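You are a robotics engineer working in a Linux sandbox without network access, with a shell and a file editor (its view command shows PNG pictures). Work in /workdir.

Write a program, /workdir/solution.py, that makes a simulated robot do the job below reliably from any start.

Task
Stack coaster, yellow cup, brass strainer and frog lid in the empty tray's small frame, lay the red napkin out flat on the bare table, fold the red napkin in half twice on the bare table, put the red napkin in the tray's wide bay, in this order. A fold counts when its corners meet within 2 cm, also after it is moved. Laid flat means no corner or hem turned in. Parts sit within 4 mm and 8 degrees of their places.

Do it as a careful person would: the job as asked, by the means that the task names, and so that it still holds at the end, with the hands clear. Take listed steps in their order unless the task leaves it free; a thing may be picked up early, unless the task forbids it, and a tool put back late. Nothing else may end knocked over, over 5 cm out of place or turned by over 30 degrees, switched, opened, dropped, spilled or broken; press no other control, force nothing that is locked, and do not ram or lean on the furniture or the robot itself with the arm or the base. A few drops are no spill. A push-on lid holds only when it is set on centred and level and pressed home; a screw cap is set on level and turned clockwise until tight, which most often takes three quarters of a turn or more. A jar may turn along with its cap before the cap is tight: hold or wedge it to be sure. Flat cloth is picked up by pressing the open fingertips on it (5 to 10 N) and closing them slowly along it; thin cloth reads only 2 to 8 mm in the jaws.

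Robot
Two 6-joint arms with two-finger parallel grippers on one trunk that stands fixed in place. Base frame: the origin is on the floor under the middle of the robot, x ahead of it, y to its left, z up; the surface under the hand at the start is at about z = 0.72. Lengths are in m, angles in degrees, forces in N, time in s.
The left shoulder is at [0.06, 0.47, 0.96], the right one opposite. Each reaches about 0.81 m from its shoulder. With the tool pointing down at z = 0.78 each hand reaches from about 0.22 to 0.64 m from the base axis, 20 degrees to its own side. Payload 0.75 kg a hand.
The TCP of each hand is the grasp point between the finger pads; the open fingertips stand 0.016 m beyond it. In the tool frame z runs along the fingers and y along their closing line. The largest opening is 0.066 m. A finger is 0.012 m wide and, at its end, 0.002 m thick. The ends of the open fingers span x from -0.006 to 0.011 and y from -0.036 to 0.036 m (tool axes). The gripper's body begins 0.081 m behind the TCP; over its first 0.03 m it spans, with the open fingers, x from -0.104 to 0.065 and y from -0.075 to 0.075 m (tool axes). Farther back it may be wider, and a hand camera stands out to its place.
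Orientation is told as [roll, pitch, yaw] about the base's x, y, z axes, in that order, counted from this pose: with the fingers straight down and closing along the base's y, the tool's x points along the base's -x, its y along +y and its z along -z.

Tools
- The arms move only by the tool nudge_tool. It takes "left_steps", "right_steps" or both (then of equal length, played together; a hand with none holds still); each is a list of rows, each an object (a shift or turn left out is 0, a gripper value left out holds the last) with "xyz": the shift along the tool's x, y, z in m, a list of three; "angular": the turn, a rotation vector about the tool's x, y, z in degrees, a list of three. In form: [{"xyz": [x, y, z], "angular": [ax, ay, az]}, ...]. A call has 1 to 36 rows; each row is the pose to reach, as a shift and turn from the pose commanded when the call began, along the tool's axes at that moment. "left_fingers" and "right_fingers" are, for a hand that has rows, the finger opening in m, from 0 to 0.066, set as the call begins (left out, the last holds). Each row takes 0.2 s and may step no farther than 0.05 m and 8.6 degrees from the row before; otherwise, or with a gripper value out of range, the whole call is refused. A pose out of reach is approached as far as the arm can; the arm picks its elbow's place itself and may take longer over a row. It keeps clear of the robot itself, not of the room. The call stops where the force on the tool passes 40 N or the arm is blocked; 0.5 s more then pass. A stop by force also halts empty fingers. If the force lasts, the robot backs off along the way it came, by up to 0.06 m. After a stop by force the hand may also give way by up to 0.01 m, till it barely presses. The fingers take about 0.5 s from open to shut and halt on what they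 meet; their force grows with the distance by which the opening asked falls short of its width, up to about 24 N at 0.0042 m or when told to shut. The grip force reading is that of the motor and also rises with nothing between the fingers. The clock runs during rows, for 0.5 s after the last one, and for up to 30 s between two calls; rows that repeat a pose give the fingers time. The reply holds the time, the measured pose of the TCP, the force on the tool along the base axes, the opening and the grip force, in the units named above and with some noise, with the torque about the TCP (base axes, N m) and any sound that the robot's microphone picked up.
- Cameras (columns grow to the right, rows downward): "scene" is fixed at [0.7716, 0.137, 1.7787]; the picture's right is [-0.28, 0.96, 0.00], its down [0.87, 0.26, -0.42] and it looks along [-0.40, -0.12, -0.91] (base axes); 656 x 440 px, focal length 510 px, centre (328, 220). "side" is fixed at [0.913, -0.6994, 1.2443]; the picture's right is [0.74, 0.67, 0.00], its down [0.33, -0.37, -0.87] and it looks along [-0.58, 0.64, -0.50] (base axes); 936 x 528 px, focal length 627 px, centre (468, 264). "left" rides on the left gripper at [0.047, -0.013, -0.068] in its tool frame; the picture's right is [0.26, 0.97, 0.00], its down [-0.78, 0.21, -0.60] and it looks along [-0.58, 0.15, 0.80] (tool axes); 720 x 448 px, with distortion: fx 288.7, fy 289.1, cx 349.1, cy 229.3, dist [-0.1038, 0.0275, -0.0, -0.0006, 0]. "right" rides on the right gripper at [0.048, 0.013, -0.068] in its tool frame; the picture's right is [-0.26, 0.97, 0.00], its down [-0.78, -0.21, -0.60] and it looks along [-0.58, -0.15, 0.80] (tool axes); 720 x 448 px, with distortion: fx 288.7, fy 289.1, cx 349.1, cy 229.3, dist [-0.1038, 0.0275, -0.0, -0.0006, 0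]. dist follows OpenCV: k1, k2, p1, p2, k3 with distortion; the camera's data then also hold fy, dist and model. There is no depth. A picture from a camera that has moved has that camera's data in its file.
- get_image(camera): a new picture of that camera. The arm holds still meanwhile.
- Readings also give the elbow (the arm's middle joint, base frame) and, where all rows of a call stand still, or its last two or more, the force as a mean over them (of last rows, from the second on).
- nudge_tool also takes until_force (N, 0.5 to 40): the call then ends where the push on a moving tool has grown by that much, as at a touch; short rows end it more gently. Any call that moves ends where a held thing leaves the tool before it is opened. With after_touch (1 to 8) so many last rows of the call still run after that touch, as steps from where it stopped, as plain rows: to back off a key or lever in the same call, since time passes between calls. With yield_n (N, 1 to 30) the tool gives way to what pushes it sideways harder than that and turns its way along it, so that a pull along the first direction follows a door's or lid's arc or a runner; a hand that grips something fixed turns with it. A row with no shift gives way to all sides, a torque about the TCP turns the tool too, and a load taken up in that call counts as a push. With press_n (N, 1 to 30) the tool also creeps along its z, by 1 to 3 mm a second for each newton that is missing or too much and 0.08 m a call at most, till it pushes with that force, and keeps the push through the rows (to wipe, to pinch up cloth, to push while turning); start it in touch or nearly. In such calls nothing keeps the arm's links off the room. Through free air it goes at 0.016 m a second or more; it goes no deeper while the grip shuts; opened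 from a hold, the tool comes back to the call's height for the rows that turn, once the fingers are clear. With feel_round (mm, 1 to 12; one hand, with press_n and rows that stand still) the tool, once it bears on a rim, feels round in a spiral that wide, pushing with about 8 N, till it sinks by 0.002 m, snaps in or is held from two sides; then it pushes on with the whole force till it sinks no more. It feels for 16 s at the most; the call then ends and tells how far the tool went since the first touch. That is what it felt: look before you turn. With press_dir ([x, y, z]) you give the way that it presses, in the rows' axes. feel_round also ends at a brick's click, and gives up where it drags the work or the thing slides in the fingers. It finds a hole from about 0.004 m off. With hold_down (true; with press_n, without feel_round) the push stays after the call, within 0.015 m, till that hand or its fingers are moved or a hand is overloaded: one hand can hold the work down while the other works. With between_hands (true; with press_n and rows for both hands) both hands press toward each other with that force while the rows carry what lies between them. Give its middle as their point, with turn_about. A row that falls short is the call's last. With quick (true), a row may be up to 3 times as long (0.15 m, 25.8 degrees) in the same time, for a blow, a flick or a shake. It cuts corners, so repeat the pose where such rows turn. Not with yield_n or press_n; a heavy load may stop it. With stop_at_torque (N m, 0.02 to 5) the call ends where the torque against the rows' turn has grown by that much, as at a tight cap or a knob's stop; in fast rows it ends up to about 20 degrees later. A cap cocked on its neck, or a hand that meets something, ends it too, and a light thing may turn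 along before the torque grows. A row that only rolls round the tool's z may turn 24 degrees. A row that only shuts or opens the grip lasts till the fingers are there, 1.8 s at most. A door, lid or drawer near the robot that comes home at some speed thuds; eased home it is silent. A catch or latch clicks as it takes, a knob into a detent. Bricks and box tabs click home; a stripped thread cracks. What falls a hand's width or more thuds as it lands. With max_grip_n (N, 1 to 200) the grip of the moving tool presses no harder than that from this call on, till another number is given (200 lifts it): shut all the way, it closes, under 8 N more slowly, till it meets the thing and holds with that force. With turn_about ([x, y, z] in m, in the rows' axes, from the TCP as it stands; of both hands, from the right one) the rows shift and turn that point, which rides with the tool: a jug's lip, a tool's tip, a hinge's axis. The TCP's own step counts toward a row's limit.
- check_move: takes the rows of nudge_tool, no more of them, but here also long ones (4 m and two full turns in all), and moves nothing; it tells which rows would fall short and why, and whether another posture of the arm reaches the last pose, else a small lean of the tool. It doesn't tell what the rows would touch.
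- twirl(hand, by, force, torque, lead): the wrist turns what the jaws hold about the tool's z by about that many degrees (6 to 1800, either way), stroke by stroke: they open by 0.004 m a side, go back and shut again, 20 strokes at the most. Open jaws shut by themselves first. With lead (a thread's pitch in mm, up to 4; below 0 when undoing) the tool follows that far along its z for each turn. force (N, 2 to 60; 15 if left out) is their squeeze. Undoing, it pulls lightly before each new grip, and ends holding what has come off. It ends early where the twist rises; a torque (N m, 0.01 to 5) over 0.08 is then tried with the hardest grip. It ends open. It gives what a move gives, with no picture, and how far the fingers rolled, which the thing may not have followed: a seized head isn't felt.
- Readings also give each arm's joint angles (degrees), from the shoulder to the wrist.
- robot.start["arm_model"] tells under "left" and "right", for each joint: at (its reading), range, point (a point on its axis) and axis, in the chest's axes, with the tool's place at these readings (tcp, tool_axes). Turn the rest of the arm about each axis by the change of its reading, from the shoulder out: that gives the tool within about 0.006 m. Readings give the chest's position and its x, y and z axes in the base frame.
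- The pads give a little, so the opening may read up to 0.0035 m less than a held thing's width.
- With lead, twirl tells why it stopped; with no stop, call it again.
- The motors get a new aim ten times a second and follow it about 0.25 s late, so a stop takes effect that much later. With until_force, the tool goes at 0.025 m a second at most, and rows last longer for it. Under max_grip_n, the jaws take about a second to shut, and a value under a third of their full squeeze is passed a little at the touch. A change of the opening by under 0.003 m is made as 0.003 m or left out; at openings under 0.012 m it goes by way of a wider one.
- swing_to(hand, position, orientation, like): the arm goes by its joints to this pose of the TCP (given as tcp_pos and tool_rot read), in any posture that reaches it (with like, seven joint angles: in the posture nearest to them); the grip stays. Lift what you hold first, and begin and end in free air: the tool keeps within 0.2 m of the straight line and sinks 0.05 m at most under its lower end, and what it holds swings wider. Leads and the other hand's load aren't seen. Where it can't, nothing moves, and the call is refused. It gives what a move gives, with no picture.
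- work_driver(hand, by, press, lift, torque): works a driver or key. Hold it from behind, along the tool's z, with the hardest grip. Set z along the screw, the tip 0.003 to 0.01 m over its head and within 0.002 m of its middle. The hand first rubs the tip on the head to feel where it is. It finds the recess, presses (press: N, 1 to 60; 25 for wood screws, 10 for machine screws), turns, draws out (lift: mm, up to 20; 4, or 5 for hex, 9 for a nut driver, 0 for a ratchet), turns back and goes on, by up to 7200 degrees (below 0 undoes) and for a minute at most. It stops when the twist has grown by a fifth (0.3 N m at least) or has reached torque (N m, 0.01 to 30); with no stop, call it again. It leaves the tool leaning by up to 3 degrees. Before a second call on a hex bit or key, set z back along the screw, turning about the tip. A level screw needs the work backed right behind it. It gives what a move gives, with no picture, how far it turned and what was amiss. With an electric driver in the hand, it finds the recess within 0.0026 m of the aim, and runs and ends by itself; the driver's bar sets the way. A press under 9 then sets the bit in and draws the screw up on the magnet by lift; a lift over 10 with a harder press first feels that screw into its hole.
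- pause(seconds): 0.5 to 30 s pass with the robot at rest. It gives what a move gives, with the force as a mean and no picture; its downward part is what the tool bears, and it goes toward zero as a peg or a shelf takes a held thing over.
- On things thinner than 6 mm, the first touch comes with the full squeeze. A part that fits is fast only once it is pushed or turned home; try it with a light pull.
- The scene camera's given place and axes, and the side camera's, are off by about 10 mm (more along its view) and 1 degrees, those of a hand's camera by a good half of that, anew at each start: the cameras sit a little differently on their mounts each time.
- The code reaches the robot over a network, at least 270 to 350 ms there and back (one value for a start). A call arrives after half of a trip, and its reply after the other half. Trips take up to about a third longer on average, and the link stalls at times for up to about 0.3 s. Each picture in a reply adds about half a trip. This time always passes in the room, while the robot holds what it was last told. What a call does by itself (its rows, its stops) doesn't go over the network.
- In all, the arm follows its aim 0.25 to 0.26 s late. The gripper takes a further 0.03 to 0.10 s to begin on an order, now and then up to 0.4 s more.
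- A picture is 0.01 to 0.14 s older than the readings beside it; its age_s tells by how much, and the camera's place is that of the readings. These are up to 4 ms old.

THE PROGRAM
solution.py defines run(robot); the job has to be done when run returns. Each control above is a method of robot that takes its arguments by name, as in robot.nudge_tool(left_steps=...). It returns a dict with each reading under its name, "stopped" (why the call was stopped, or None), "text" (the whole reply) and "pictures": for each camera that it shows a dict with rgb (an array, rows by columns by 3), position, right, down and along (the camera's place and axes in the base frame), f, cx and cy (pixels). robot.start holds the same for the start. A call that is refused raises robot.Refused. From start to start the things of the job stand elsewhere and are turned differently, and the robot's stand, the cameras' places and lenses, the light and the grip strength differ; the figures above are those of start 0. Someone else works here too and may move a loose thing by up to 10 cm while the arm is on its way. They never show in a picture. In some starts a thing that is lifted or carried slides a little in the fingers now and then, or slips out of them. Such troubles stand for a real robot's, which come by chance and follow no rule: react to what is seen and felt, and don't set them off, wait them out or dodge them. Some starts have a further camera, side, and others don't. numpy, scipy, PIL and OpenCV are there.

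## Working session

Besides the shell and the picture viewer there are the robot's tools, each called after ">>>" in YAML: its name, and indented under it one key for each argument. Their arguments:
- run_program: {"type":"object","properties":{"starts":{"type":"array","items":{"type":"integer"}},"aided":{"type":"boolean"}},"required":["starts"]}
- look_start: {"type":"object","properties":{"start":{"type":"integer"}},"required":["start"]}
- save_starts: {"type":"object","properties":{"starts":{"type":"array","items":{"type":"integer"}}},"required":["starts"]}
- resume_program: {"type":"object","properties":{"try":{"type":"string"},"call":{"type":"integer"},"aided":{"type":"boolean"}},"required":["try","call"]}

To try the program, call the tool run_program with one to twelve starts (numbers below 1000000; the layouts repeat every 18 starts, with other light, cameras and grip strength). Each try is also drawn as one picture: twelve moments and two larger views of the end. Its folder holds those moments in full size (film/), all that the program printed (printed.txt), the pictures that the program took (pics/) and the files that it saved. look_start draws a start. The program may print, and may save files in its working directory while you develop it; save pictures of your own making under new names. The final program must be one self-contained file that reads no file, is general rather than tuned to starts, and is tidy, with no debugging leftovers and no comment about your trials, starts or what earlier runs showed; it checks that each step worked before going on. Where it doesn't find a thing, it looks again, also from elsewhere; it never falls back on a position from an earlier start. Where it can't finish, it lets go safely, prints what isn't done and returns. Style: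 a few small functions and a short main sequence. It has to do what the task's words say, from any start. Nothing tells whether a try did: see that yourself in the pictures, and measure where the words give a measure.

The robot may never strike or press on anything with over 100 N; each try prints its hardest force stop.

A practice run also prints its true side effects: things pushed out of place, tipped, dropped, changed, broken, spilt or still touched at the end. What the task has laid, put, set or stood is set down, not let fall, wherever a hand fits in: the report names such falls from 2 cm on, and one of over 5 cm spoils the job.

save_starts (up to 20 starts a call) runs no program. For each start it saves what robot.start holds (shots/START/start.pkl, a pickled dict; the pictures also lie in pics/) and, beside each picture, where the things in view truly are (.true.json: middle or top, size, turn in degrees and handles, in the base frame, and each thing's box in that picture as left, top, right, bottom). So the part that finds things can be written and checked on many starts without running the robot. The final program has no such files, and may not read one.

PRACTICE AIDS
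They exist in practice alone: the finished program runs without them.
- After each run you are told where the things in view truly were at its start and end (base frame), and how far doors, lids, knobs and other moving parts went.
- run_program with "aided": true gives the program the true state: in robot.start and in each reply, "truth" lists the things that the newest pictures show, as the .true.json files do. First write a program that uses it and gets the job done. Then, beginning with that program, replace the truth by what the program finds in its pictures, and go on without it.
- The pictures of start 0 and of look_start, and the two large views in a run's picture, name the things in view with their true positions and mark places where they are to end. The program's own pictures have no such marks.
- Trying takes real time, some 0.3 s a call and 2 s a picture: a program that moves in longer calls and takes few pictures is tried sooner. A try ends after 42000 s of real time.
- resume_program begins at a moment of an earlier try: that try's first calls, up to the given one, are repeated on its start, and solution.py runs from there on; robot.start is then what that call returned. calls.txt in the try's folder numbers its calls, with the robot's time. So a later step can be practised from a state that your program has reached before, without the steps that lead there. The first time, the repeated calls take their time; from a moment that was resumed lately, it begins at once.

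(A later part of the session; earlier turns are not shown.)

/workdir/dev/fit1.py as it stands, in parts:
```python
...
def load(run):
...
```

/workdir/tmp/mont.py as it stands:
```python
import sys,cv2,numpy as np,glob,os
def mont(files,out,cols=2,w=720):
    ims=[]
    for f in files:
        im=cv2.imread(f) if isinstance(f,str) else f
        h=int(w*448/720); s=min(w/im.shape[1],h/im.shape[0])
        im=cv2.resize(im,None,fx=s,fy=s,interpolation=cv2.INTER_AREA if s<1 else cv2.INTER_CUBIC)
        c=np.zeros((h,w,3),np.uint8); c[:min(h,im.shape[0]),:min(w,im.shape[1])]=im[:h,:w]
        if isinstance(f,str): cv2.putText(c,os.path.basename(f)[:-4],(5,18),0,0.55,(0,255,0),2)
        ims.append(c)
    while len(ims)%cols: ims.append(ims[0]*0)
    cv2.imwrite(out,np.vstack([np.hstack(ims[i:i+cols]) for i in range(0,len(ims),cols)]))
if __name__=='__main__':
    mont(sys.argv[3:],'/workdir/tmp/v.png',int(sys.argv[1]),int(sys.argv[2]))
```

```bash
cd /workdir; mkdir -p src; cat > src/a_base.py <<'E'
"""Stacks a guest tea set in its tray, then lays out, folds and stows the napkin.

The scene camera finds things and checks each step; the hand cameras calibrate the arms
and measure close up. A hand's pose is that of the point between its fingertips.
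Lengths are in metres and angles in degrees unless a comment says otherwise.
"""
import copy

import cv2
import numpy as np
from scipy import ndimage
from scipy.optimize import least_squares
from scipy.spatial.transform import Rotation

TABLE = 0.72                 # height of the table top
TIP = 0.016                  # fingertips beyond the TCP
OPEN = 0.066                 # largest finger opening
UP = np.array([0.0, 0.0, 1.0])


class Trouble(Exception):
    """A step that could not be done."""


# ---------------------------------------------------------------- geometry

def turn(vector):
    """Rotation matrix of a rotation vector in radians."""
    return cv2.Rodrigues(np.asarray(vector, float))[0]


def frame(rotation=np.eye(3), position=(0, 0, 0)):
    pose = np.eye(4)
    pose[:3, :3], pose[:3, 3] = rotation, position
    return pose


def level(position, yaw=0.0):
    return frame(turn(UP * np.radians(yaw)), position)


def hand_pose(tip, yaw=0.0, lean=0.0):
    """Fingers down, closing across the heading yaw and leaning toward it."""
    return level(tip, yaw) @ frame(turn([0, -np.radians(lean), 0]) @ np.diag([-1.0, 1, -1]))


def shifted(pose, by):
    return frame(position=by) @ pose


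def apply(pose, points):
    return np.asarray(points) @ pose[:3, :3].T + pose[:3, 3]


def gap(a, b):
    """Shift and rotation vector (radians) from pose a to pose b, in base axes."""
    return b[:3, 3] - a[:3, 3], Rotation.from_matrix(b[:3, :3] @ a[:3, :3].T).as_rotvec()


def between(a, b, share):
    shift, spin = gap(a, b)
    return frame(turn(spin * share) @ a[:3, :3], a[:3, 3] + shift * share)


def norm(v):
    return np.linalg.norm(v, axis=-1)


def unit(v):
    return v / (norm(v)[..., None] + 1e-12)


def heading(v):
    return np.degrees(np.arctan2(v[1], v[0]))


def toward(yaw):
    return np.array([np.cos(np.radians(yaw)), np.sin(np.radians(yaw)), 0.0])


def wrap(angle, period=360):
    return (angle + period / 2) % period - period / 2


def at_height(point, height):
    return np.array([point[0], point[1], TABLE + height])


E
cat > src/b_robot.py <<'E'
# ---------------------------------------------------------------- the robot

class Arm:
    """Kinematics of one arm, with the errors that its readings do not show."""

    JOINTS = [0, 1, 3, 4, 5, 6]
    # Spread of the errors: joint zeros (radians), base shift, camera shift and turn.
    SPREAD = np.array([.012, .008, .008, .04, .04, .05] + [.006] * 3 + [.004] * 3 + [.008] * 3)

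    def __init__(self, side, start):
        model, chest = start["arm_model"][side], np.array(start["chest position"])
        self.side = side
        self.zero = np.radians(model["at"])[self.JOINTS]
        self.limits = np.radians(model["range"])[self.JOINTS]
        self.points = np.array(model["point"])[self.JOINTS] + chest
        self.axes = unit(np.array(model["axis"])[self.JOINTS])
        tool = Rotation.from_matrix(np.array(model["tool_axes"]).T).as_matrix()
        self.tool = frame(tool, model["tcp"] + chest) @ frame(position=UP * TIP)
        self.shoulder = self.points[1]
        self.error = np.zeros(len(self.SPREAD))
        self.note(start)
        self.sent, self.trim = self.read, np.zeros(6)

    def note(self, reply):
        angles = Rotation.from_euler("xyz", reply[self.side + "_tool_rot"], degrees=True)
        tcp = frame(angles.as_matrix() @ np.diag([-1.0, 1, -1]), reply[self.side + "_tcp_pos"])
        self.read = tcp @ frame(position=UP * TIP)
        self.joints = np.radians(reply[self.side + "_joint angles"])[self.JOINTS]
        self.width = reply[self.side + "_grip_width"]

    def chain(self, joints):
        """The hand's pose, and a point and the axis of each joint."""
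        pose, points, axes = np.eye(4), [], []
        for point, axis, angle in zip(self.points, self.axes, joints - self.zero):
            points.append(apply(pose, point))
            axes.append(pose[:3, :3] @ axis)
            spin = turn(axis * angle)
            pose = pose @ frame(spin, point - spin @ point)
        return pose @ self.tool, np.array(points), np.array(axes)

    def solve(self, pose, joints):
        """Joint angles near the given ones for a pose, and how far they miss it."""
        for _ in range(25):
            now, points, axes = self.chain(joints)
            miss = np.concatenate(gap(now, pose))
            if norm(miss) < 2e-5:
                break
            slope = np.hstack([np.cross(axes, now[:3, 3] - points), axes]).T
            step = slope.T @ np.linalg.solve(slope @ slope.T + 1e-4 * np.eye(6), miss)
            joints = np.clip(joints + step / max(1, 2 * norm(step)), *self.limits.T)
        return joints, norm(miss)

    def correction(self, joints, error):
        """Takes a pose as read at these joint angles to the true one."""
        true = shifted(self.chain(joints + error[:6])[0], error[6:9])
        return true @ np.linalg.inv(self.chain(joints)[0])

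    @property
    def pose(self):
        return self.correction(self.joints, self.error) @ self.read

    @property
    def tip(self):
        return self.pose[:3, 3]

    @property
    def aim(self):
        return self.correction(self.joints, self.error) @ self.sent

    def as_read(self, poses):
        """The poses to command so that the hand truly takes the given ones."""
        joints, out = self.joints + self.error[:6], []
        for pose in poses:
            joints, _ = self.solve(shifted(pose, -self.error[6:9]), joints)
            out.append(np.linalg.inv(self.correction(joints - self.error[:6], self.error)) @ pose)
        return out


class Rig:
    """Both arms and the cameras."""

    def __init__(self, robot):
        self.robot = robot
        self.left, self.right = Arm("left", robot.start), Arm("right", robot.start)
        self.arms = (self.left, self.right)

    def move(self, paths, speed=0.18, rest=0, grip=None, **options):
        """Takes each hand through its list of poses, in step. True unless it was stopped."""
        lasts, dense = {arm: arm.aim for arm in paths}, {arm: [] for arm in paths}
        for goals in zip(*paths.values()):
            goals = dict(zip(paths, goals))
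            gaps = [gap(lasts[arm], goals[arm]) for arm in paths]
            count = max(max(norm(s) / (0.2 * speed), np.degrees(norm(r)) / 7) for s, r in gaps)
            count = max(1, int(np.ceil(count)))
            for arm in paths:
                dense[arm] += [between(lasts[arm], goals[arm], (k + 1) / count) for k in range(count)]
            lasts = goals
        dense = {arm: arm.as_read(poses + poses[-1:] * rest) for arm, poses in dense.items()}
        for first in range(0, len(dense[next(iter(paths))]), 36):
            if not self.send({arm: poses[first:first + 36] for arm, poses in dense.items()}, grip, options):
                return False
        return True

    def send(self, commands, grip, options):
        call = dict(options)
        for arm, poses in commands.items():
            rows = [np.linalg.inv(arm.sent) @ pose for pose in poses]
            rows = [frame(position=UP * TIP) @ row @ frame(position=-UP * TIP) for row in rows]
            call[arm.side + "_steps"] = [
                {"xyz": row[:3, 3].tolist(),
                 "angular": Rotation.from_matrix(row[:3, :3]).as_rotvec(degrees=True).tolist()}
                for row in rows]
            if grip is not None:
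                call[arm.side + "_fingers"] = float(grip)
        reply = self.robot.nudge_tool(**call)
        for arm in self.arms:
            arm.note(reply)
        for arm, poses in commands.items():
            arm.sent = arm.read if reply["stopped"] or "press_n" in options else poses[-1]
        return not reply["stopped"]

    def settle(self, goals, within=0.001, tries=4):
        """Leads the commands on until the lagging hands stand at their goals."""
        for _ in range(tries):
            gaps = {arm: gap(arm.pose, goal) for arm, goal in goals.items()}
            if all(norm(s) < within and norm(r) < 10 * within for s, r in gaps.values()):
                return True
            self.move({arm: [frame(turn(r) @ arm.aim[:3, :3], arm.aim[:3, 3] + s)]
                       for arm, (s, r) in gaps.items()}, speed=0.05, rest=1)
        return False

    def fingers(self, arms, width, rows=3, **options):
        self.send({arm: [arm.sent] * rows for arm in arms}, width, options)


E
cat > dev/hooks.py <<'E'
# ---- dev hooks
import pickle, os, time, builtins, traceback
np.set_printoptions(precision=4,suppress=True,linewidth=200)
LOGF=open('dev.txt','w')
def log(*a):
    print(*a,file=LOGF); LOGF.flush()
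class Spy:
    def __init__(s,robot):
        s.r=robot; s.start=robot.start; s.Refused=robot.Refused; s.n=0; s.T={}; s.last=robot.start; s.see(robot.start); s.pics=[]
    def see(s,r):
        for t in r.get('truth',[]) or []: s.T[t['name']]=t
    def nudge_tool(s,**k):
        s.n+=1; r=s.r.nudge_tool(**k); s.see(r); s.last=r
        hs=[h for h in ('left','right') if h+'_steps' in k]
        log(f"#{s.n} t={r['t']}",len(k[hs[0]+'_steps']),{a:b for a,b in k.items() if 'steps' not in a},*[f"{h[0]}:{r[h+'_tcp_pos']}{r[h+'_tool_rot']} F{r[h+'_force']} w{r[h+'_grip_width']}" for h in hs],r['stopped'] or '',[l for l in r['text'].split('\n') if not l.startswith(('t:','left','right','chest'))] or '')
        return r
    def get_image(s,**k):
        s.n+=1; r=s.r.get_image(**k); s.see(r); log(f'#{s.n} pic',k)
        s.pics.append((s.n,k['camera'],{a:b for a,b in s.last.items() if a not in('pictures','arm_model')},{a:b for a,b in r['pictures'][k['camera']].items() if a!='rgb'},r.get('truth')))
        return r
    def __getattr__(s,a):
        def f(**k):
            s.n+=1; r=getattr(s.r,a)(**k); log(f'#{s.n}',a,r['text'][:300] if a=='check_move' else ''); return r
        return f
def load_cal(rig,run):
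    for arm in rig.arms:
        p=pickle.load(open(f'/workdir/{run}/p2_{arm.side}.pkl','rb'))[0]
        arm.error=np.r_[p[:6],p[18:21],p[6:12]]
        arm.error[4]+=p[16]*0.0
def nap(R,*cams):
    for c in cams or ['scene']: R.get_image(camera=c)
    t=R.T['red napkin']; log('NAP',t['own_corners'],t['lies_open'],t['top_z']); return np.array(t['own_corners'])
E
cat > build.sh <<'E'
#!/bin/sh
# usage: build.sh [dev main]; without argument: the final program
cd /workdir
if [ -n "$1" ]; then cat src/*.py dev/hooks.py "$@" > solution.py; else cat src/*.py > solution.py; fi
python3 -m py_compile solution.py && wc -l solution.py
E
chmod +x build.sh
cat > dev/x1.py <<'E'
def run(robot):
    R=Spy(robot); rig=Rig(R); load_cal(rig,'runs/003_start0'); L=rig.left
    T=R.T; tray=np.array(T['guest tray']['centre']); spot=tray+[0,-.0915,0]
    z=0.006
    for name,gz,seat,lean in [('wooden coaster',.003,.006,15),('yellow guest cup',.025,.020,15),('brass strainer',.021,.046,0),('frog lid',.003,.071,0)]:
        R.get_image(camera='scene'); t=T[name]; c=np.array(t['centre'])
        yaw=wrap(t['yaw']+90,180) if 'coaster' in name else heading(c-L.shoulder)
        if 'coaster' in name and yaw>60: yaw-=180
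        if 'coaster' in name: lean=0
        g=hand_pose(at_height(c,gz),yaw,lean)
        if 'coaster' in name:
            g=hand_pose(at_height(c,gz),74,0)
        rig.move({L:[shifted(g,UP*.13),shifted(g,UP*.06)]},grip=OPEN); rig.settle({L:shifted(g,UP*.06)}); R.get_image(camera='left')
        rig.move({L:[shifted(g,UP*.004)]},speed=.06); rig.settle({L:g}); log('at',L.tip-g[:3,3]); R.get_image(camera='left')
        rig.fingers([L],0,max_grip_n=15); R.get_image(camera='left')
        p=hand_pose(at_height(spot,gz+seat),0,lean)
        rig.move({L:[shifted(g,UP*.12),shifted(p,UP*.08),shifted(p,UP*.035)]},speed=.12); rig.settle({L:shifted(p,UP*.035)}); R.get_image(camera='left')
        rig.move({L:[shifted(p,UP*.004)]},speed=.04); rig.settle({L:p},tries=2); log('at',L.tip-p[:3,3]); R.get_image(camera='left')
        rig.fingers([L],OPEN); rig.move({L:[shifted(p,UP*.06)]},speed=.08); R.get_image(camera='left'); log(T[name])
        rig.move({L:[shifted(p,UP*.12)]})
    rig.move({L:[hand_pose([.22,.35,.95])]}); R.get_image(camera='scene')
    pickle.dump((robot.start,R.pics),open('log.pkl','wb'))
E
./build.sh dev/x1.py
```

```text
277 solution.py
```

>>> run_program:
  starts: [0]
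  aided: true

```text
start 0: the program ran to its end; ended at 160 s after 114 calls; force stops 1, the hardest at 40 N; side effects: dish frog was pushed out of place; cup lotus was pushed out of place; cup carved was pushed out of place; picture: runs/004_start0/film.png
truly, at the start (base frame, m): wooden coaster middle [0.597, 0.286, 0.728], turned 164.0 degrees; yellow guest cup middle [0.587, 0.156, 0.745], turned 103.0 degrees; brass strainer middle [0.428, 0.124, 0.736], turned 94.0 degrees; frog lid middle [0.366, 0.035, 0.737], turned -45.0 degrees; red napkin middle [0.399, -0.296, 0.738], its own corners [[0.318, -0.228, 0.749], [0.323, -0.365, 0.748], [0.481, -0.365, 0.725], [0.466, -0.215, 0.73]], 31% lying open; bare table top [0.493, 0.04, 0.72], turned -90.0 degrees; tray's wide bay top [0.385, 0.364, 0.726], turned -90.0 degrees; guest tray middle [0.385, 0.32, 0.728], turned -90.0 degrees; bamboo dish middle [0.401, -0.297, 0.731], turned -86.0 degrees; spare wooden slat middle [0.692, 0.385, 0.886], turned -90.0 degrees; white-rimmed tasting cup middle [0.795, 0.153, 0.754], turned -160.0 degrees
truly, at the end (base frame, m): wooden coaster middle [0.665, 0.268, 0.728], turned 167.0 degrees; yellow guest cup middle [0.387, 0.229, 0.751], turned 134.0 degrees; brass strainer middle [0.387, 0.229, 0.77], turned 136.0 degrees; frog lid middle [0.387, 0.228, 0.797], turned 10.0 degrees; red napkin middle [0.399, -0.296, 0.738], its own corners [[0.318, -0.228, 0.749], [0.323, -0.365, 0.748], [0.481, -0.365, 0.725], [0.466, -0.215, 0.73]], 31% lying open; bare table top [0.493, 0.04, 0.72], turned -90.0 degrees; tray's wide bay top [0.385, 0.364, 0.726], turned -90.0 degrees; guest tray middle [0.385, 0.32, 0.728], turned -90.0 degrees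; bamboo dish middle [0.401, -0.297, 0.731], turned -86.0 degrees
```

```bash
cd /workdir; head -52 runs/004_start0/dev.txt | cut -c1-260; python3 tmp/mont.py 3 520 runs/004_start0/film/0[0-5]*
```

```text
#1 pic {'camera': 'scene'}
#2 t=3.9 13 {'left_fingers': 0.066} l:[0.5917, 0.2496, 0.8155][-1.4, 3.2, 71.5] F[1.4, -9.0, 7.5] w0.0659  
#3 t=5.9 6 {} l:[0.5908, 0.2508, 0.8098][-0.9, 2.9, 71.2] F[-7.9, -14.2, 11.0] w0.0659  
#4 t=7.2 5 {} l:[0.5906, 0.2505, 0.8095][-0.9, 2.9, 71.2] F[-8.8, 3.0, -0.3] w0.0659 stopped in row 3 (left hand): the arm was blocked (hand on something outside); the commanded pose is now the measured one ['stops so far: 1', 'stopped in row 3 (left hand): th
#5 t=9.1 5 {} l:[0.5883, 0.2517, 0.804][-0.7, 2.6, 70.7] F[14.6, -13.9, 3.3] w0.0659  ['stops so far: 1']
#6 t=10.9 5 {} l:[0.5879, 0.2502, 0.8059][-0.2, 3.6, 71.2] F[-16.1, -9.4, -3.6] w0.0659  ['stops so far: 1']
#7 pic {'camera': 'left'}
#8 t=13.5 6 {} l:[0.5916, 0.2525, 0.7581][-1.3, 2.6, 71.9] F[-12.5, -5.0, 6.5] w0.0659  ['stops so far: 1']
#9 t=15.4 5 {} l:[0.5942, 0.252, 0.7517][-1.0, 2.8, 72.7] F[-13.6, -12.3, 9.4] w0.0659  ['stops so far: 1']
#10 t=16.8 5 {} l:[0.5943, 0.2514, 0.7507][-1.0, 2.9, 72.7] F[-6.1, 2.4, -0.2] w0.0659 stopped in row 3 (left hand): the arm was blocked (hand on something outside); the commanded pose is now the measured one ['stops so far: 2', 'stopped in row 3 (left hand): 
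#11 t=18.6 5 {} l:[0.5892, 0.2534, 0.7439][-0.4, 2.6, 71.5] F[12.3, -12.7, -0.2] w0.0659  ['stops so far: 2']
#12 t=20.5 5 {} l:[0.5889, 0.253, 0.7444][-0.3, 2.9, 71.6] F[-0.7, -15.0, -1.7] w0.0659  ['stops so far: 2']
at [-0.0112 -0.0343  0.0002]
#13 pic {'camera': 'left'}
#14 t=24.6 3 {'max_grip_n': 15, 'left_fingers': 0.0} l:[0.5891, 0.2524, 0.7449][-0.4, 3.2, 71.8] F[1.7, -15.9, -0.5] w0.0  ['stops so far: 2']
#15 pic {'camera': 'left'}
#16 t=26.7 19 {} l:[0.5784, 0.2657, 0.7478][4.1, 3.1, 74.0] F[0.1, -0.6, 0.6] w0.0 stopped in row 4 (left hand): the force on the tool passed its limit at 40 N (the readings are from after the stop); the commanded pose is now the measured one ['stops so far: 3
#17 t=31.8 21 {} l:[0.3888, 0.2314, 0.7782][-1.4, 0.7, 3.1] F[7.1, -4.4, -5.3] w0.0  ['stops so far: 3, the hardest at 40 N']
#18 t=33.0 2 {} l:[0.3871, 0.2295, 0.783][-1.6, 0.5, 2.6] F[7.0, -4.8, -5.6] w0.0  ['stops so far: 3, the hardest at 40 N']
#19 pic {'camera': 'left'}
#20 t=35.4 5 {} l:[0.3903, 0.2286, 0.7571][-2.2, -0.2, 2.8] F[-1.8, 1.0, 3.0] w0.0  ['stops so far: 3, the hardest at 40 N']
#21 t=36.6 2 {} l:[0.3872, 0.2315, 0.7478][-1.2, 0.9, 3.0] F[-6.4, 3.7, 2.8] w0.0  ['stops so far: 3, the hardest at 40 N']
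#22 t=37.9 2 {} l:[0.3879, 0.2305, 0.7479][-1.5, 0.9, 2.9] F[-5.3, 4.0, 2.4] w0.0  ['stops so far: 3, the hardest at 40 N']
at [ 0.0002  0.0005 -0.001 ]
#23 pic {'camera': 'left'}
#24 t=40.2 3 {'left_fingers': 0.066} l:[0.3881, 0.2297, 0.748][-1.7, 1.0, 2.7] F[-0.6, 0.5, 1.4] w0.0659  ['stops so far: 3, the hardest at 40 N']
#25 t=41.9 4 {} l:[0.3861, 0.2329, 0.8017][-1.3, 1.1, 2.6] F[1.4, -0.5, -5.2] w0.0659  ['stops so far: 3, the hardest at 40 N']
#26 pic {'camera': 'left'}
{'name': 'wooden coaster', 'centre': [0.665, 0.268, 0.728], 'size': [0.054, 0.08, 0.017], 'yaw': 167.0, 'tilt': 0, 'foot_top_z': [0.72, 0.737]}
#27 t=43.7 2 {} l:[0.3863, 0.2313, 0.8612][-1.5, 1.4, 2.3] F[1.0, -0.4, -5.1] w0.0659  ['stops so far: 3, the hardest at 40 N']
#28 pic {'camera': 'scene'}
#29 t=46.8 9 {'left_fingers': 0.066} l:[0.587, 0.1593, 0.833][-2.6, -16.0, -28.8] F[1.4, -0.8, 2.2] w0.0659  ['stops so far: 3, the hardest at 40 N']
#30 t=48.1 2 {} l:[0.5877, 0.1611, 0.8258][-2.6, -16.0, -28.5] F[0.8, -0.8, 3.4] w0.0659  ['stops so far: 3, the hardest at 40 N']
#31 t=49.4 2 {} l:[0.5846, 0.1632, 0.8219][-2.6, -14.8, -28.2] F[-12.8, 7.0, 1.3] w0.0659  ['stops so far: 3, the hardest at 40 N']
#32 t=50.6 2 {} l:[0.5874, 0.1614, 0.8262][-2.5, -15.1, -28.6] F[-12.1, 7.7, 1.7] w0.0659  ['stops so far: 3, the hardest at 40 N']
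#33 t=51.9 2 {} l:[0.5884, 0.16, 0.8247][-2.8, -15.6, -28.5] F[4.1, -1.7, 1.4] w0.0659  ['stops so far: 3, the hardest at 40 N']
#34 pic {'camera': 'left'}
#35 t=54.5 5 {} l:[0.5905, 0.1597, 0.7772][-2.6, -16.3, -28.3] F[1.4, -0.9, 3.6] w0.0659  ['stops so far: 3, the hardest at 40 N']
#36 t=56.0 3 {} l:[0.588, 0.1613, 0.7666][-2.4, -15.5, -28.4] F[0.4, -0.4, 2.6] w0.0659  ['stops so far: 3, the hardest at 40 N']
#37 t=57.2 2 {} l:[0.5873, 0.1621, 0.7648][-2.5, -15.4, -28.0] F[1.9, -1.8, 3.1] w0.0659  ['stops so far: 3, the hardest at 40 N']
#38 t=58.5 2 {} l:[0.5869, 0.1626, 0.7638][-2.5, -15.2, -28.0] F[-6.1, 3.7, 1.1] w0.0659  ['stops so far: 3, the hardest at 40 N']
#39 t=59.8 2 {} l:[0.5868, 0.1622, 0.7646][-2.4, -14.8, -28.3] F[-11.6, 6.3, 2.4] w0.0659  ['stops so far: 3, the hardest at 40 N']
at [-0.0005  0.0013 -0.0013]
#40 pic {'camera': 'left'}
#41 t=62.3 3 {'max_grip_n': 15, 'left_fingers': 0.0} l:[0.5877, 0.1604, 0.7646][-2.7, -15.1, -28.2] F[6.0, -3.0, 3.8] w0.0535  ['stops so far: 3, the hardest at 40 N']
#42 pic {'camera': 'left'}
#43 t=67.1 17 {} l:[0.3848, 0.2329, 0.8229][-2.1, -15.1, 3.6] F[1.5, -1.0, 2.7] w0.0535  ['stops so far: 3, the hardest at 40 N']
#44 t=68.3 2 {} l:[0.3815, 0.2329, 0.8155][-1.7, -14.0, 3.1] F[-4.3, 2.9, 0.7] w0.0535  ['stops so far: 3, the hardest at 40 N']
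#45 t=69.6 2 {} l:[0.3808, 0.2335, 0.8154][-1.5, -13.8, 3.2] F[-4.5, 4.5, -0.4] w0.0535  ['stops so far: 3, the hardest at 40 N']
#46 t=70.8 2 {} l:[0.3813, 0.2316, 0.8175][-1.3, -13.7, 3.1] F[-4.2, 4.0, -1.3] w0.0535  ['stops so far: 3, the hardest at 40 N']
#47 t=72.1 2 {} l:[0.383, 0.2294, 0.8179][-1.9, -14.1, 3.0] F[0.8, -0.9, 0.1] w0.0535  ['stops so far: 3, the hardest at 40 N']
#48 pic {'camera': 'left'}
```

View /workdir/tmp/v.png

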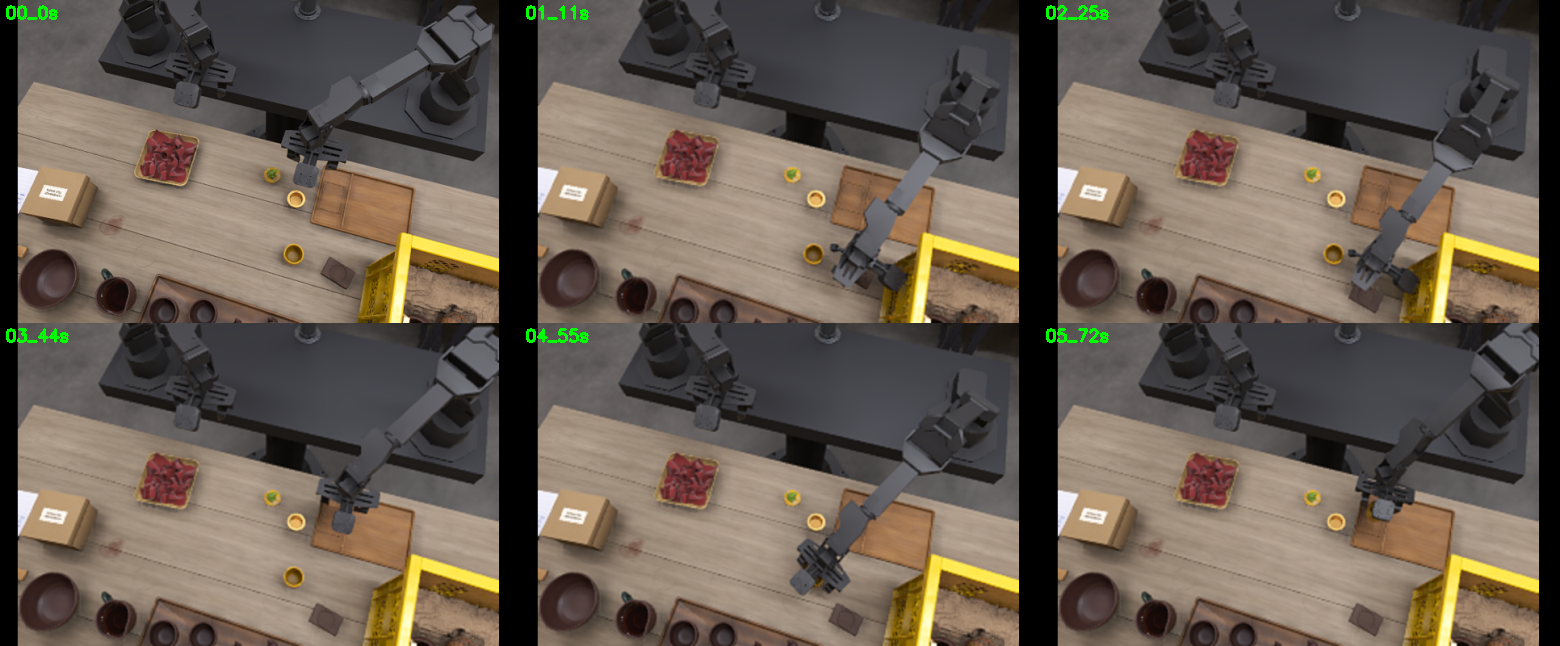

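```bash
cd /workdir; cat >> dev/hooks.py <<'E'
def devrig(robot,run='runs/003_start0',start=0):
    R=Spy(robot)
    if 'arm_model' not in R.start:
        log('no arm model'); R.start=dict(R.start); R.start['arm_model']=pickle.load(open(f'/workdir/shots/{start}/start.pkl','rb'))['arm_model']
    rig=Rig(R)
    if run: load_cal(rig,run)
    return R,rig
E
cat > dev/x2.py <<'E'
def run(robot):
    R,rig=devrig(robot); L,A=rig.arms
    log(list(robot.start))
    # creep test
    g=hand_pose([.3,.2,.85]); rig.move({L:[g]})
    for k in range(3): rig.fingers([L],None,rows=2); log((L.tip-g[:3,3])*1000)
    g=hand_pose([.3,.2,.81]); rig.move({L:[g]},speed=.05)
    for k in range(3): log((L.tip-g[:3,3])*1000); rig.fingers([L],None,rows=2)
    rig.move({L:[hand_pose([.22,.35,.95])]})
    c=nap(R); mid=c.mean(0)
    d=unit((mid-c[0])*[1,1,0]); p=c[0]+d*.03
    g=hand_pose(at_height(p,.004),heading(d)+90)
    log(heading(d))
    rig.move({A:[shifted(g,UP*.12),shifted(g,UP*.05)]},grip=.03); rig.settle({A:shifted(g,UP*.05)},.002); R.get_image(camera='right')
    rig.move({A:[shifted(g,UP*.004)]},speed=.05); R.get_image(camera='right')
    t=time.time()
    rig.send({A:[A.sent]*6},None,dict(press_n=6)); log(A.tip,time.time()-t)
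    rig.send({A:[A.sent]*6},0,dict(press_n=6)); log(A.tip); R.get_image(camera='right')
    rig.move({A:[shifted(g,UP*.06)]},speed=.08); nap(R,'right','side')
    h=hand_pose([.34,-.08,.78],heading(d)+90)
    rig.move({A:[h]},speed=.1); nap(R,'side')
    rig.move({A:[shifted(h,-UP*.05)]},speed=.1);rig.fingers([A],.03); rig.move({A:[shifted(h,UP*.05)]},speed=.1); nap(R,'side','right')
E
./build.sh dev/x2.py
```

```text
284 solution.py
```

>>> resume_program:
  try: "runs/004_start0"
  call: 113
  aided: true

```text
start 0: the program ran to its end; ended at 199 s after 28 calls; force stops 1, the hardest at 40 N; side effects: cup carved was pushed out of place; dish frog was pushed out of place; cup lotus was pushed out of place; picture: runs/005_start0/film.png
truly, at the start (base frame, m): wooden coaster middle [0.597, 0.286, 0.728], turned 164.0 degrees; yellow guest cup middle [0.587, 0.156, 0.745], turned 103.0 degrees; brass strainer middle [0.428, 0.124, 0.736], turned 94.0 degrees; frog lid middle [0.366, 0.035, 0.737], turned -45.0 degrees; red napkin middle [0.399, -0.296, 0.738], its own corners [[0.318, -0.228, 0.749], [0.323, -0.365, 0.748], [0.481, -0.365, 0.725], [0.466, -0.215, 0.73]], 31% lying open; bare table top [0.493, 0.04, 0.72], turned -90.0 degrees; tray's wide bay top [0.385, 0.364, 0.726], turned -90.0 degrees; guest tray middle [0.385, 0.32, 0.728], turned -90.0 degrees; bamboo dish middle [0.401, -0.297, 0.731], turned -86.0 degrees; spare wooden slat middle [0.692, 0.385, 0.886], turned -90.0 degrees; white-rimmed tasting cup middle [0.795, 0.153, 0.754], turned -160.0 degrees
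truly, at the end (base frame, m): wooden coaster middle [0.665, 0.268, 0.728], turned 167.0 degrees; yellow guest cup middle [0.387, 0.229, 0.751], turned 134.0 degrees; brass strainer middle [0.387, 0.229, 0.77], turned 136.0 degrees; frog lid middle [0.387, 0.228, 0.797], turned 10.0 degrees; red napkin middle [0.399, -0.295, 0.737], its own corners [[0.326, -0.224, 0.742], [0.323, -0.364, 0.748], [0.482, -0.366, 0.727], [0.468, -0.216, 0.729]], 31% lying open; bare table top [0.493, 0.04, 0.72], turned -90.0 degrees; tray's wide bay top [0.385, 0.364, 0.726], turned -90.0 degrees; bamboo dish middle [0.402, -0.297, 0.731], turned -86.0 degrees; guest tray middle [0.385, 0.32, 0.728], turned -90.0 degrees
```

```bash
cd /workdir; sed -i "s/not l.startswith(('t:','left','right','chest'))/not l.startswith(('t:','left','right','chest','stop'))/" dev/hooks.py; sed "s/\['stops so.*//" runs/005_start0/dev.txt | cut -c1-330; ls runs/005_start0/pics | grep png;  python3 tmp/mont.py 3 520 $(ls runs/005_start0/pics/*.png | tail -9)
```

```text
['stopped', 'text', 't', 'left_tcp_pos', 'left_tool_rot', 'left_force', 'left_torque', 'left_grip_width', 'left_grip_force', 'left_joint angles', 'left_elbow', 'right_tcp_pos', 'right_tool_rot', 'right_force', 'right_torque', 'right_grip_width', 'right_grip_force', 'right_joint angles', 'right_elbow', "left joints allow a turn a
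#1 t=161.6 6 {} l:[0.2932, 0.2034, 0.8698][-1.5, 1.4, 2.2] F[-4.5, 4.8, 2.0] w0.0659  
#2 t=162.9 2 {} l:[0.2941, 0.2025, 0.8696][-1.5, 1.3, 2.2] F[-3.3, 4.5, 1.3] w0.0659  
[-6.0715  2.018   0.3634]
#3 t=164.2 2 {} l:[0.2941, 0.2017, 0.8692][-1.4, 1.7, 2.3] F[-4.7, 4.2, -0.4] w0.0659  
[-6.1673  1.2943 -0.0632]
#4 t=165.4 2 {} l:[0.2942, 0.2016, 0.8693][-1.4, 1.7, 2.3] F[-4.6, 4.7, 0.9] w0.0659  
[-6.074   1.1872  0.036 ]
#5 t=167.3 5 {} l:[0.298, 0.1999, 0.8314][-1.9, 1.2, 2.2] F[0.0, -2.2, 4.5] w0.0659  
[-3.0111 -1.0251  2.017 ]
#6 t=168.5 2 {} l:[0.2979, 0.2001, 0.8311][-1.9, 1.2, 2.2] F[0.5, -1.8, 2.8] w0.0659  
[-3.0956 -0.8127  1.7208]
#7 t=169.7 2 {} l:[0.2978, 0.2002, 0.8309][-1.8, 1.2, 2.2] F[0.3, -0.5, 2.9] w0.0659  
[-3.1863 -0.6748  1.5216]
#8 t=171.0 2 {} l:[0.2977, 0.2005, 0.8308][-1.8, 1.2, 2.2] F[-0.7, -0.7, 3.2] w0.0659  
#9 t=173.3 7 {} l:[0.2161, 0.3477, 0.9665][-2.3, 1.2, 1.5] F[4.8, -3.8, 0.0] w0.0659  
#10 pic {'camera': 'scene'}
NAP [[0.318, -0.228, 0.749], [0.323, -0.365, 0.748], [0.481, -0.365, 0.725], [0.466, -0.215, 0.73]] 0.31 0.766
-39.554981964301184
#11 t=176.7 9 {'right_fingers': 0.03} r:[0.3435, -0.2413, 0.7912][1.4, -2.6, 45.9] F[1.4, 1.6, 2.6] w0.03  
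#12 t=177.9 2 {} r:[0.3401, -0.2453, 0.7863][1.2, -1.8, 45.1] F[0.0, 0.0, 1.4] w0.03  
#13 pic {'camera': 'right'}
#14 t=180.3 5 {} r:[0.3403, -0.2443, 0.7436][1.1, -1.9, 45.5] F[-2.5, -1.8, 4.7] w0.03  
#15 pic {'camera': 'right'}
#16 t=182.8 6 {'press_n': 6} r:[0.3413, -0.2436, 0.7415][1.1, -2.2, 45.4] F[-2.1, -1.4, 7.9] w0.0297  
[ 0.3431 -0.2452  0.7289] 8.468799352645874
#17 t=186.7 6 {'press_n': 6, 'right_fingers': 0.0} r:[0.3425, -0.2425, 0.7415][1.1, -2.6, 45.2] F[-0.7, -1.5, 11.0] w0.0  
[ 0.3443 -0.2439  0.7288]
#18 pic {'camera': 'right'}
#19 t=188.9 4 {} r:[0.3354, -0.2464, 0.787][1.6, -0.5, 45.6] F[1.4, 2.1, -7.0] w0.0  
#20 pic {'camera': 'right'}
#21 pic {'camera': 'side'}
NAP [[0.326, -0.224, 0.742], [0.323, -0.364, 0.748], [0.482, -0.366, 0.727], [0.468, -0.216, 0.729]] 0.31 0.765
#22 t=192.6 9 {} r:[0.3314, -0.08, 0.7856][1.8, -0.6, 46.4] F[-6.5, -8.1, 1.3] w0.0  
#23 pic {'camera': 'side'}
NAP [[0.326, -0.224, 0.742], [0.323, -0.364, 0.748], [0.482, -0.366, 0.727], [0.468, -0.216, 0.729]] 0.31 0.765
#24 t=194.5 3 {} r:[0.3328, -0.0796, 0.7369][1.7, -0.5, 46.3] F[-2.2, -3.0, 3.2] w0.0  
#25 t=196.2 3 {'right_fingers': 0.03} r:[0.3326, -0.0797, 0.736][1.7, -0.4, 45.9] F[-5.1, -7.9, 2.5] w0.03  
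#26 t=198.0 5 {} r:[0.3309, -0.0812, 0.8222][1.5, 1.0, 46.4] F[-0.3, -1.5, -5.9] w0.03  
#27 pic {'camera': 'side'}
#28 pic {'camera': 'right'}
NAP [[0.326, -0.224, 0.742], [0.323, -0.364, 0.748], [0.482, -0.366, 0.727], [0.468, -0.216, 0.729]] 0.31 0.765
150_scene.png
153_right.png
155_right.png
159_right.png
161_right.png
162_side.png
165_side.png
169_side.png
170_right.png
```

View /workdir/tmp/v.png

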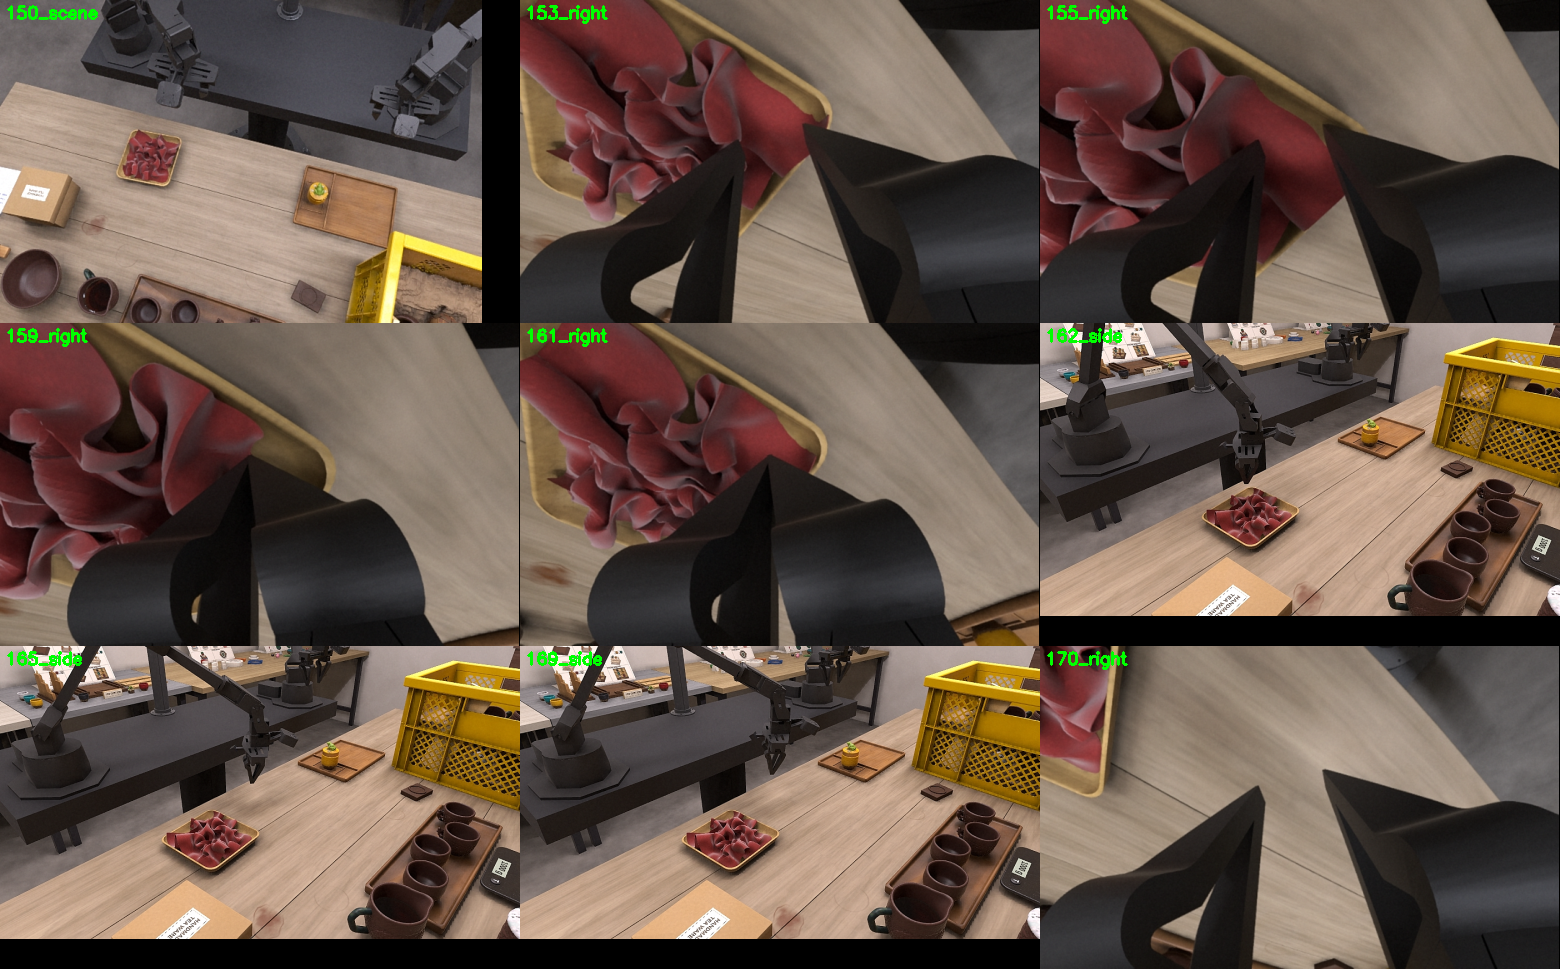

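```bash
cd /workdir; cat >> dev/hooks.py <<'E'
def tpinch(R,rig,A,p,yaw,lean=0,w=.05,press=7,floor=0,pics=False,**k):
    g=hand_pose(at_height(p,floor),yaw,lean)
    rig.move({A:[shifted(g,UP*.08),shifted(g,UP*.04)]},grip=w); rig.settle({A:shifted(g,UP*.04)},.002,1)
    rig.move({A:[shifted(g,UP*.003)]},speed=.05); log('down',(A.tip-g[:3,3])*1000)
    d=(-A.pose[2,:3]).tolist()
    rig.send({A:[A.sent]*6},None,dict(press_n=press,press_dir=d)); log('pressed',(A.tip-g[:3,3])*1000)
    if pics: R.get_image(camera=A.side)
    rig.send({A:[A.sent]*6},0,dict(press_n=press,press_dir=d,**k)); log('shut',(A.tip-g[:3,3])*1000)
    if pics: R.get_image(camera=A.side)
    return g
E
cat > dev/x2.py <<'E'
def run(robot):
    R,rig=devrig(robot); L,A=rig.arms
    c=nap(R); mid=c.mean(0)
    d=unit((mid-c[2])*[1,1,0]); p=c[2]+d*.03
    g=tpinch(R,rig,A,p,wrap(heading(d)+90,180),0,.05,floor=.004,pics=True)
    rig.move({A:[shifted(g,UP*.05)]},speed=.08); nap(R,'right','side')
    if A.width<.001:
        rig.move({A:[shifted(g,UP*.08)]},speed=.08)
        g=tpinch(R,rig,A,p+d*.01,wrap(heading(d)+90,180),0,.066,floor=.004,pics=True,max_grip_n=6)
        rig.fingers([A],0,max_grip_n=200)
        rig.move({A:[shifted(g,UP*.05)]},speed=.08); nap(R,'right','side')
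    h=hand_pose([.40,-.25,1.05],heading(d)+90-180,30)
    rig.move({A:[shifted(g,UP*.2),h]},speed=.15); nap(R,'side','right')
E
./build.sh dev/x2.py
```

```text
285 solution.py
```

>>> resume_program:
  try: "runs/004_start0"
  call: 113
  aided: true

```text
start 0: the program ran to its end; ended at 179 s after 14 calls; force stops 0; side effects: cup carved was pushed out of place; dish frog was pushed out of place; cup lotus was pushed out of place; guest napkin is still touched; picture: runs/006_start0/film.png
truly, at the start (base frame, m): wooden coaster middle [0.597, 0.286, 0.728], turned 164.0 degrees; yellow guest cup middle [0.587, 0.156, 0.745], turned 103.0 degrees; brass strainer middle [0.428, 0.124, 0.736], turned 94.0 degrees; frog lid middle [0.366, 0.035, 0.737], turned -45.0 degrees; red napkin middle [0.399, -0.296, 0.738], its own corners [[0.318, -0.228, 0.749], [0.323, -0.365, 0.748], [0.481, -0.365, 0.725], [0.466, -0.215, 0.73]], 31% lying open; bare table top [0.493, 0.04, 0.72], turned -90.0 degrees; tray's wide bay top [0.385, 0.364, 0.726], turned -90.0 degrees; guest tray middle [0.385, 0.32, 0.728], turned -90.0 degrees; bamboo dish middle [0.401, -0.297, 0.731], turned -86.0 degrees; spare wooden slat middle [0.692, 0.385, 0.886], turned -90.0 degrees; white-rimmed tasting cup middle [0.795, 0.153, 0.754], turned -160.0 degrees
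truly, at the end (base frame, m): wooden coaster middle [0.665, 0.268, 0.728], turned 167.0 degrees; yellow guest cup middle [0.387, 0.229, 0.751], turned 134.0 degrees; brass strainer middle [0.387, 0.229, 0.77], turned 136.0 degrees; frog lid middle [0.387, 0.228, 0.797], turned 10.0 degrees; red napkin middle [0.395, -0.261, 0.891], its own corners [[0.35, -0.227, 0.725], [0.454, -0.283, 0.83], [0.417, -0.252, 1.032], [0.401, -0.208, 0.822]], 14% lying open; bare table top [0.493, 0.04, 0.72], turned -90.0 degrees; tray's wide bay top [0.385, 0.364, 0.726], turned -90.0 degrees; guest tray middle [0.385, 0.32, 0.728], turned -90.0 degrees; bamboo dish middle [0.402, -0.297, 0.731], turned -85.0 degrees; box lid middle [0.62, -0.53, 0.806], turned -85.0 degrees
```

```bash
cd /workdir; cat > show.sh <<'E'
#!/bin/sh
# show.sh [n pics] [cols] [width] [grep pattern]: last run's log and pictures
cd /workdir; r=$(ls -d runs/* | tail -1); echo $r
grep -E "${4:-.}" $r/dev.txt | cut -c1-200
python3 tmp/mont.py ${2:-3} ${3:-520} $(ls $r/pics/*.png | tail -${1:-9})
E
chmod +x show.sh; ./show.sh
```

```text
runs/006_start0
#1 pic {'camera': 'scene'}
NAP [[0.318, -0.228, 0.749], [0.323, -0.365, 0.748], [0.481, -0.365, 0.725], [0.466, -0.215, 0.73]] 0.31 0.766
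#2 t=163.3 12 {'right_fingers': 0.05} r:[0.459, -0.3424, 0.7802][1.0, -2.8, 44.9] F[3.4, 0.4, 3.1] w0.05  
#3 t=164.6 2 {} r:[0.4577, -0.3444, 0.7746][0.8, -2.1, 44.5] F[0.5, 0.2, 3.4] w0.05  
#4 t=166.2 4 {} r:[0.4578, -0.3419, 0.7432][0.7, -2.4, 44.4] F[-1.7, -0.4, 7.5] w0.0497  
down [0.3229 3.6279 7.2804]
#5 t=168.3 6 {'press_n': 7, 'press_dir': [0.006783088268006659, -0.0023644424627474975, 0.9999741992298548]} r:[0.4583, -0.3418, 0.7433][0.9, -2.6, 44.2] F[-4.8, -2.2, 10.1] w0.0497  
pressed [0.7778 3.8777 7.3513]
#6 pic {'camera': 'right'}
#7 t=171.7 6 {'press_n': 7, 'press_dir': [0.006783088268006659, -0.0023644424627474975, 0.9999741992298548], 'right_fingers': 0.0} r:[0.4582, -0.3398, 0.7421][0.9, -2.7, 44.9] F[-4.1, -1.0, 8.0] w0.00
shut [0.6669 5.9753 6.1278]
#8 pic {'camera': 'right'}
#9 t=173.7 3 {} r:[0.4549, -0.346, 0.7741][1.1, -1.4, 44.5] F[7.7, 2.8, -5.3] w0.0024  
#10 pic {'camera': 'right'}
#11 pic {'camera': 'side'}
NAP [[0.318, -0.227, 0.748], [0.324, -0.366, 0.748], [0.464, -0.35, 0.749], [0.467, -0.215, 0.729]] 0.32 0.772
#12 t=178.2 12 {} r:[0.3991, -0.2562, 1.0568][3.4, -30.8, 44.1] F[8.3, 3.8, 2.3] w0.0024  
#13 pic {'camera': 'side'}
#14 pic {'camera': 'right'}
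NAP [[0.35, -0.227, 0.725], [0.453, -0.274, 0.829], [0.417, -0.252, 1.032], [0.385, -0.212, 0.824]] 0.13 1.053
```

View /workdir/tmp/v.png

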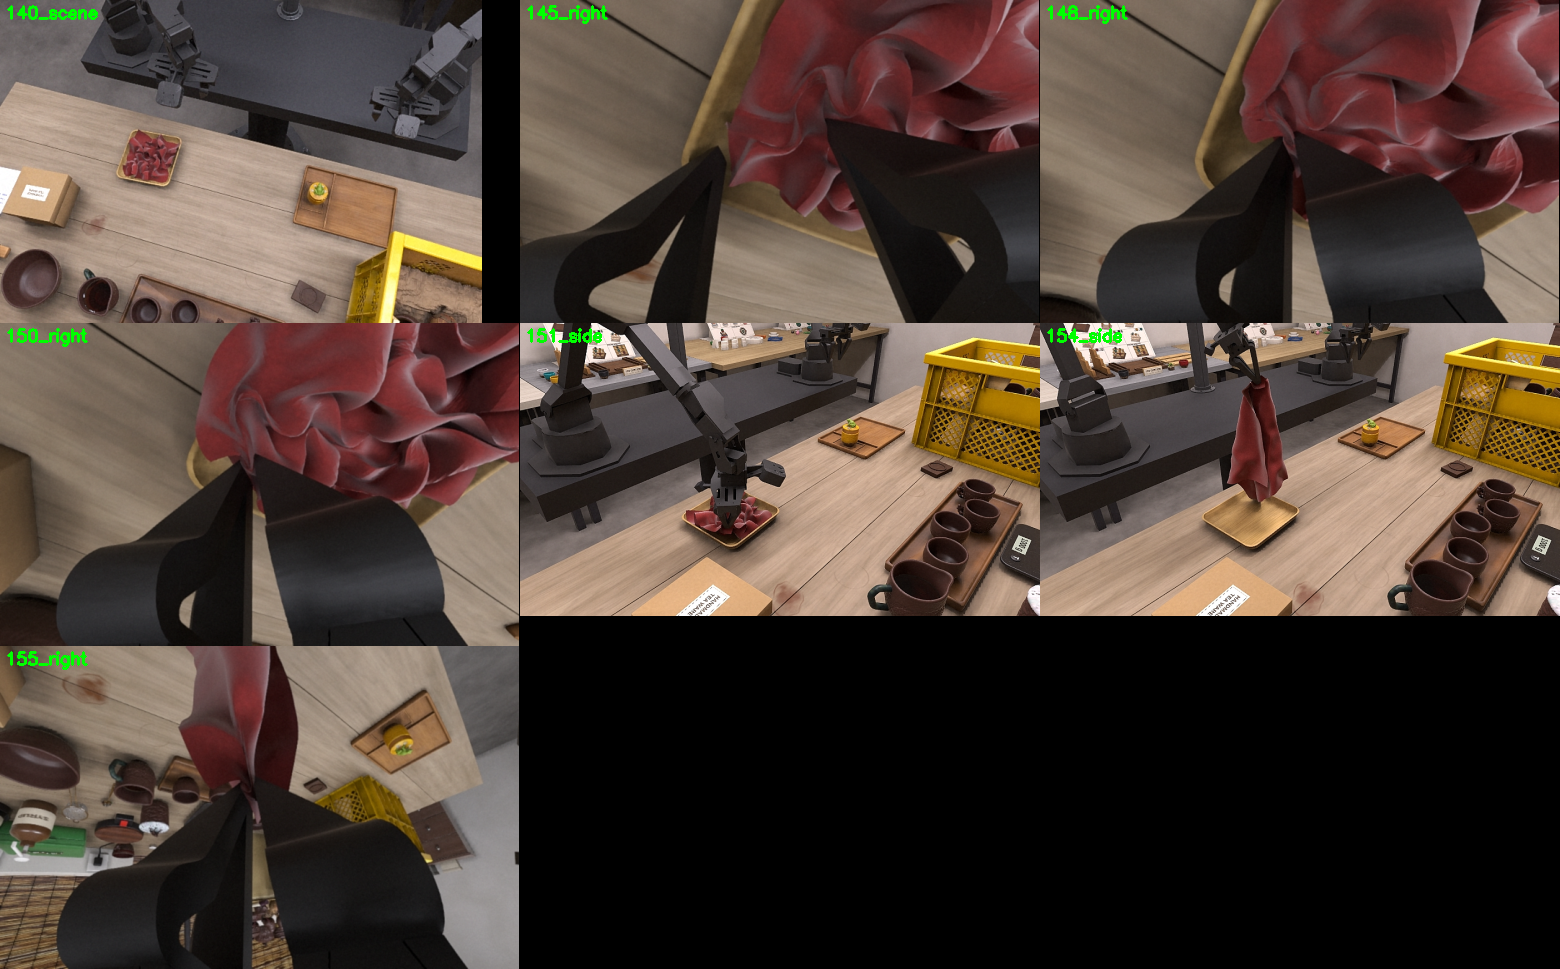

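```bash
cd /workdir; cat > dev/x2.py <<'E'
def run(robot):
    R,rig=devrig(robot); L,A=rig.arms
    t=time.time()
    rig.move({A:[hand_pose([.42,-.25,1.09],45,30),hand_pose([.50,.0,1.09],45,55)]},speed=.15); rig.fingers([A],None,6); nap(R,'side')
    rig.move({A:[hand_pose([.48,-.02,1.0],45,40),hand_pose([.29,-.17,.74],45,10)]},speed=.1); nap(R,'scene','side')
    rig.move({L:[hand_pose([.36,.07,.88],-50,0)]}); R.get_image(camera='left')
    log(time.time()-t)
E
./build.sh dev/x2.py; tail -3 runs/006_start0/calls.txt
```

```text
279 solution.py
125 178.2 s nudge_tool
126 178.6 s get_image
127 179.1 s get_image
```

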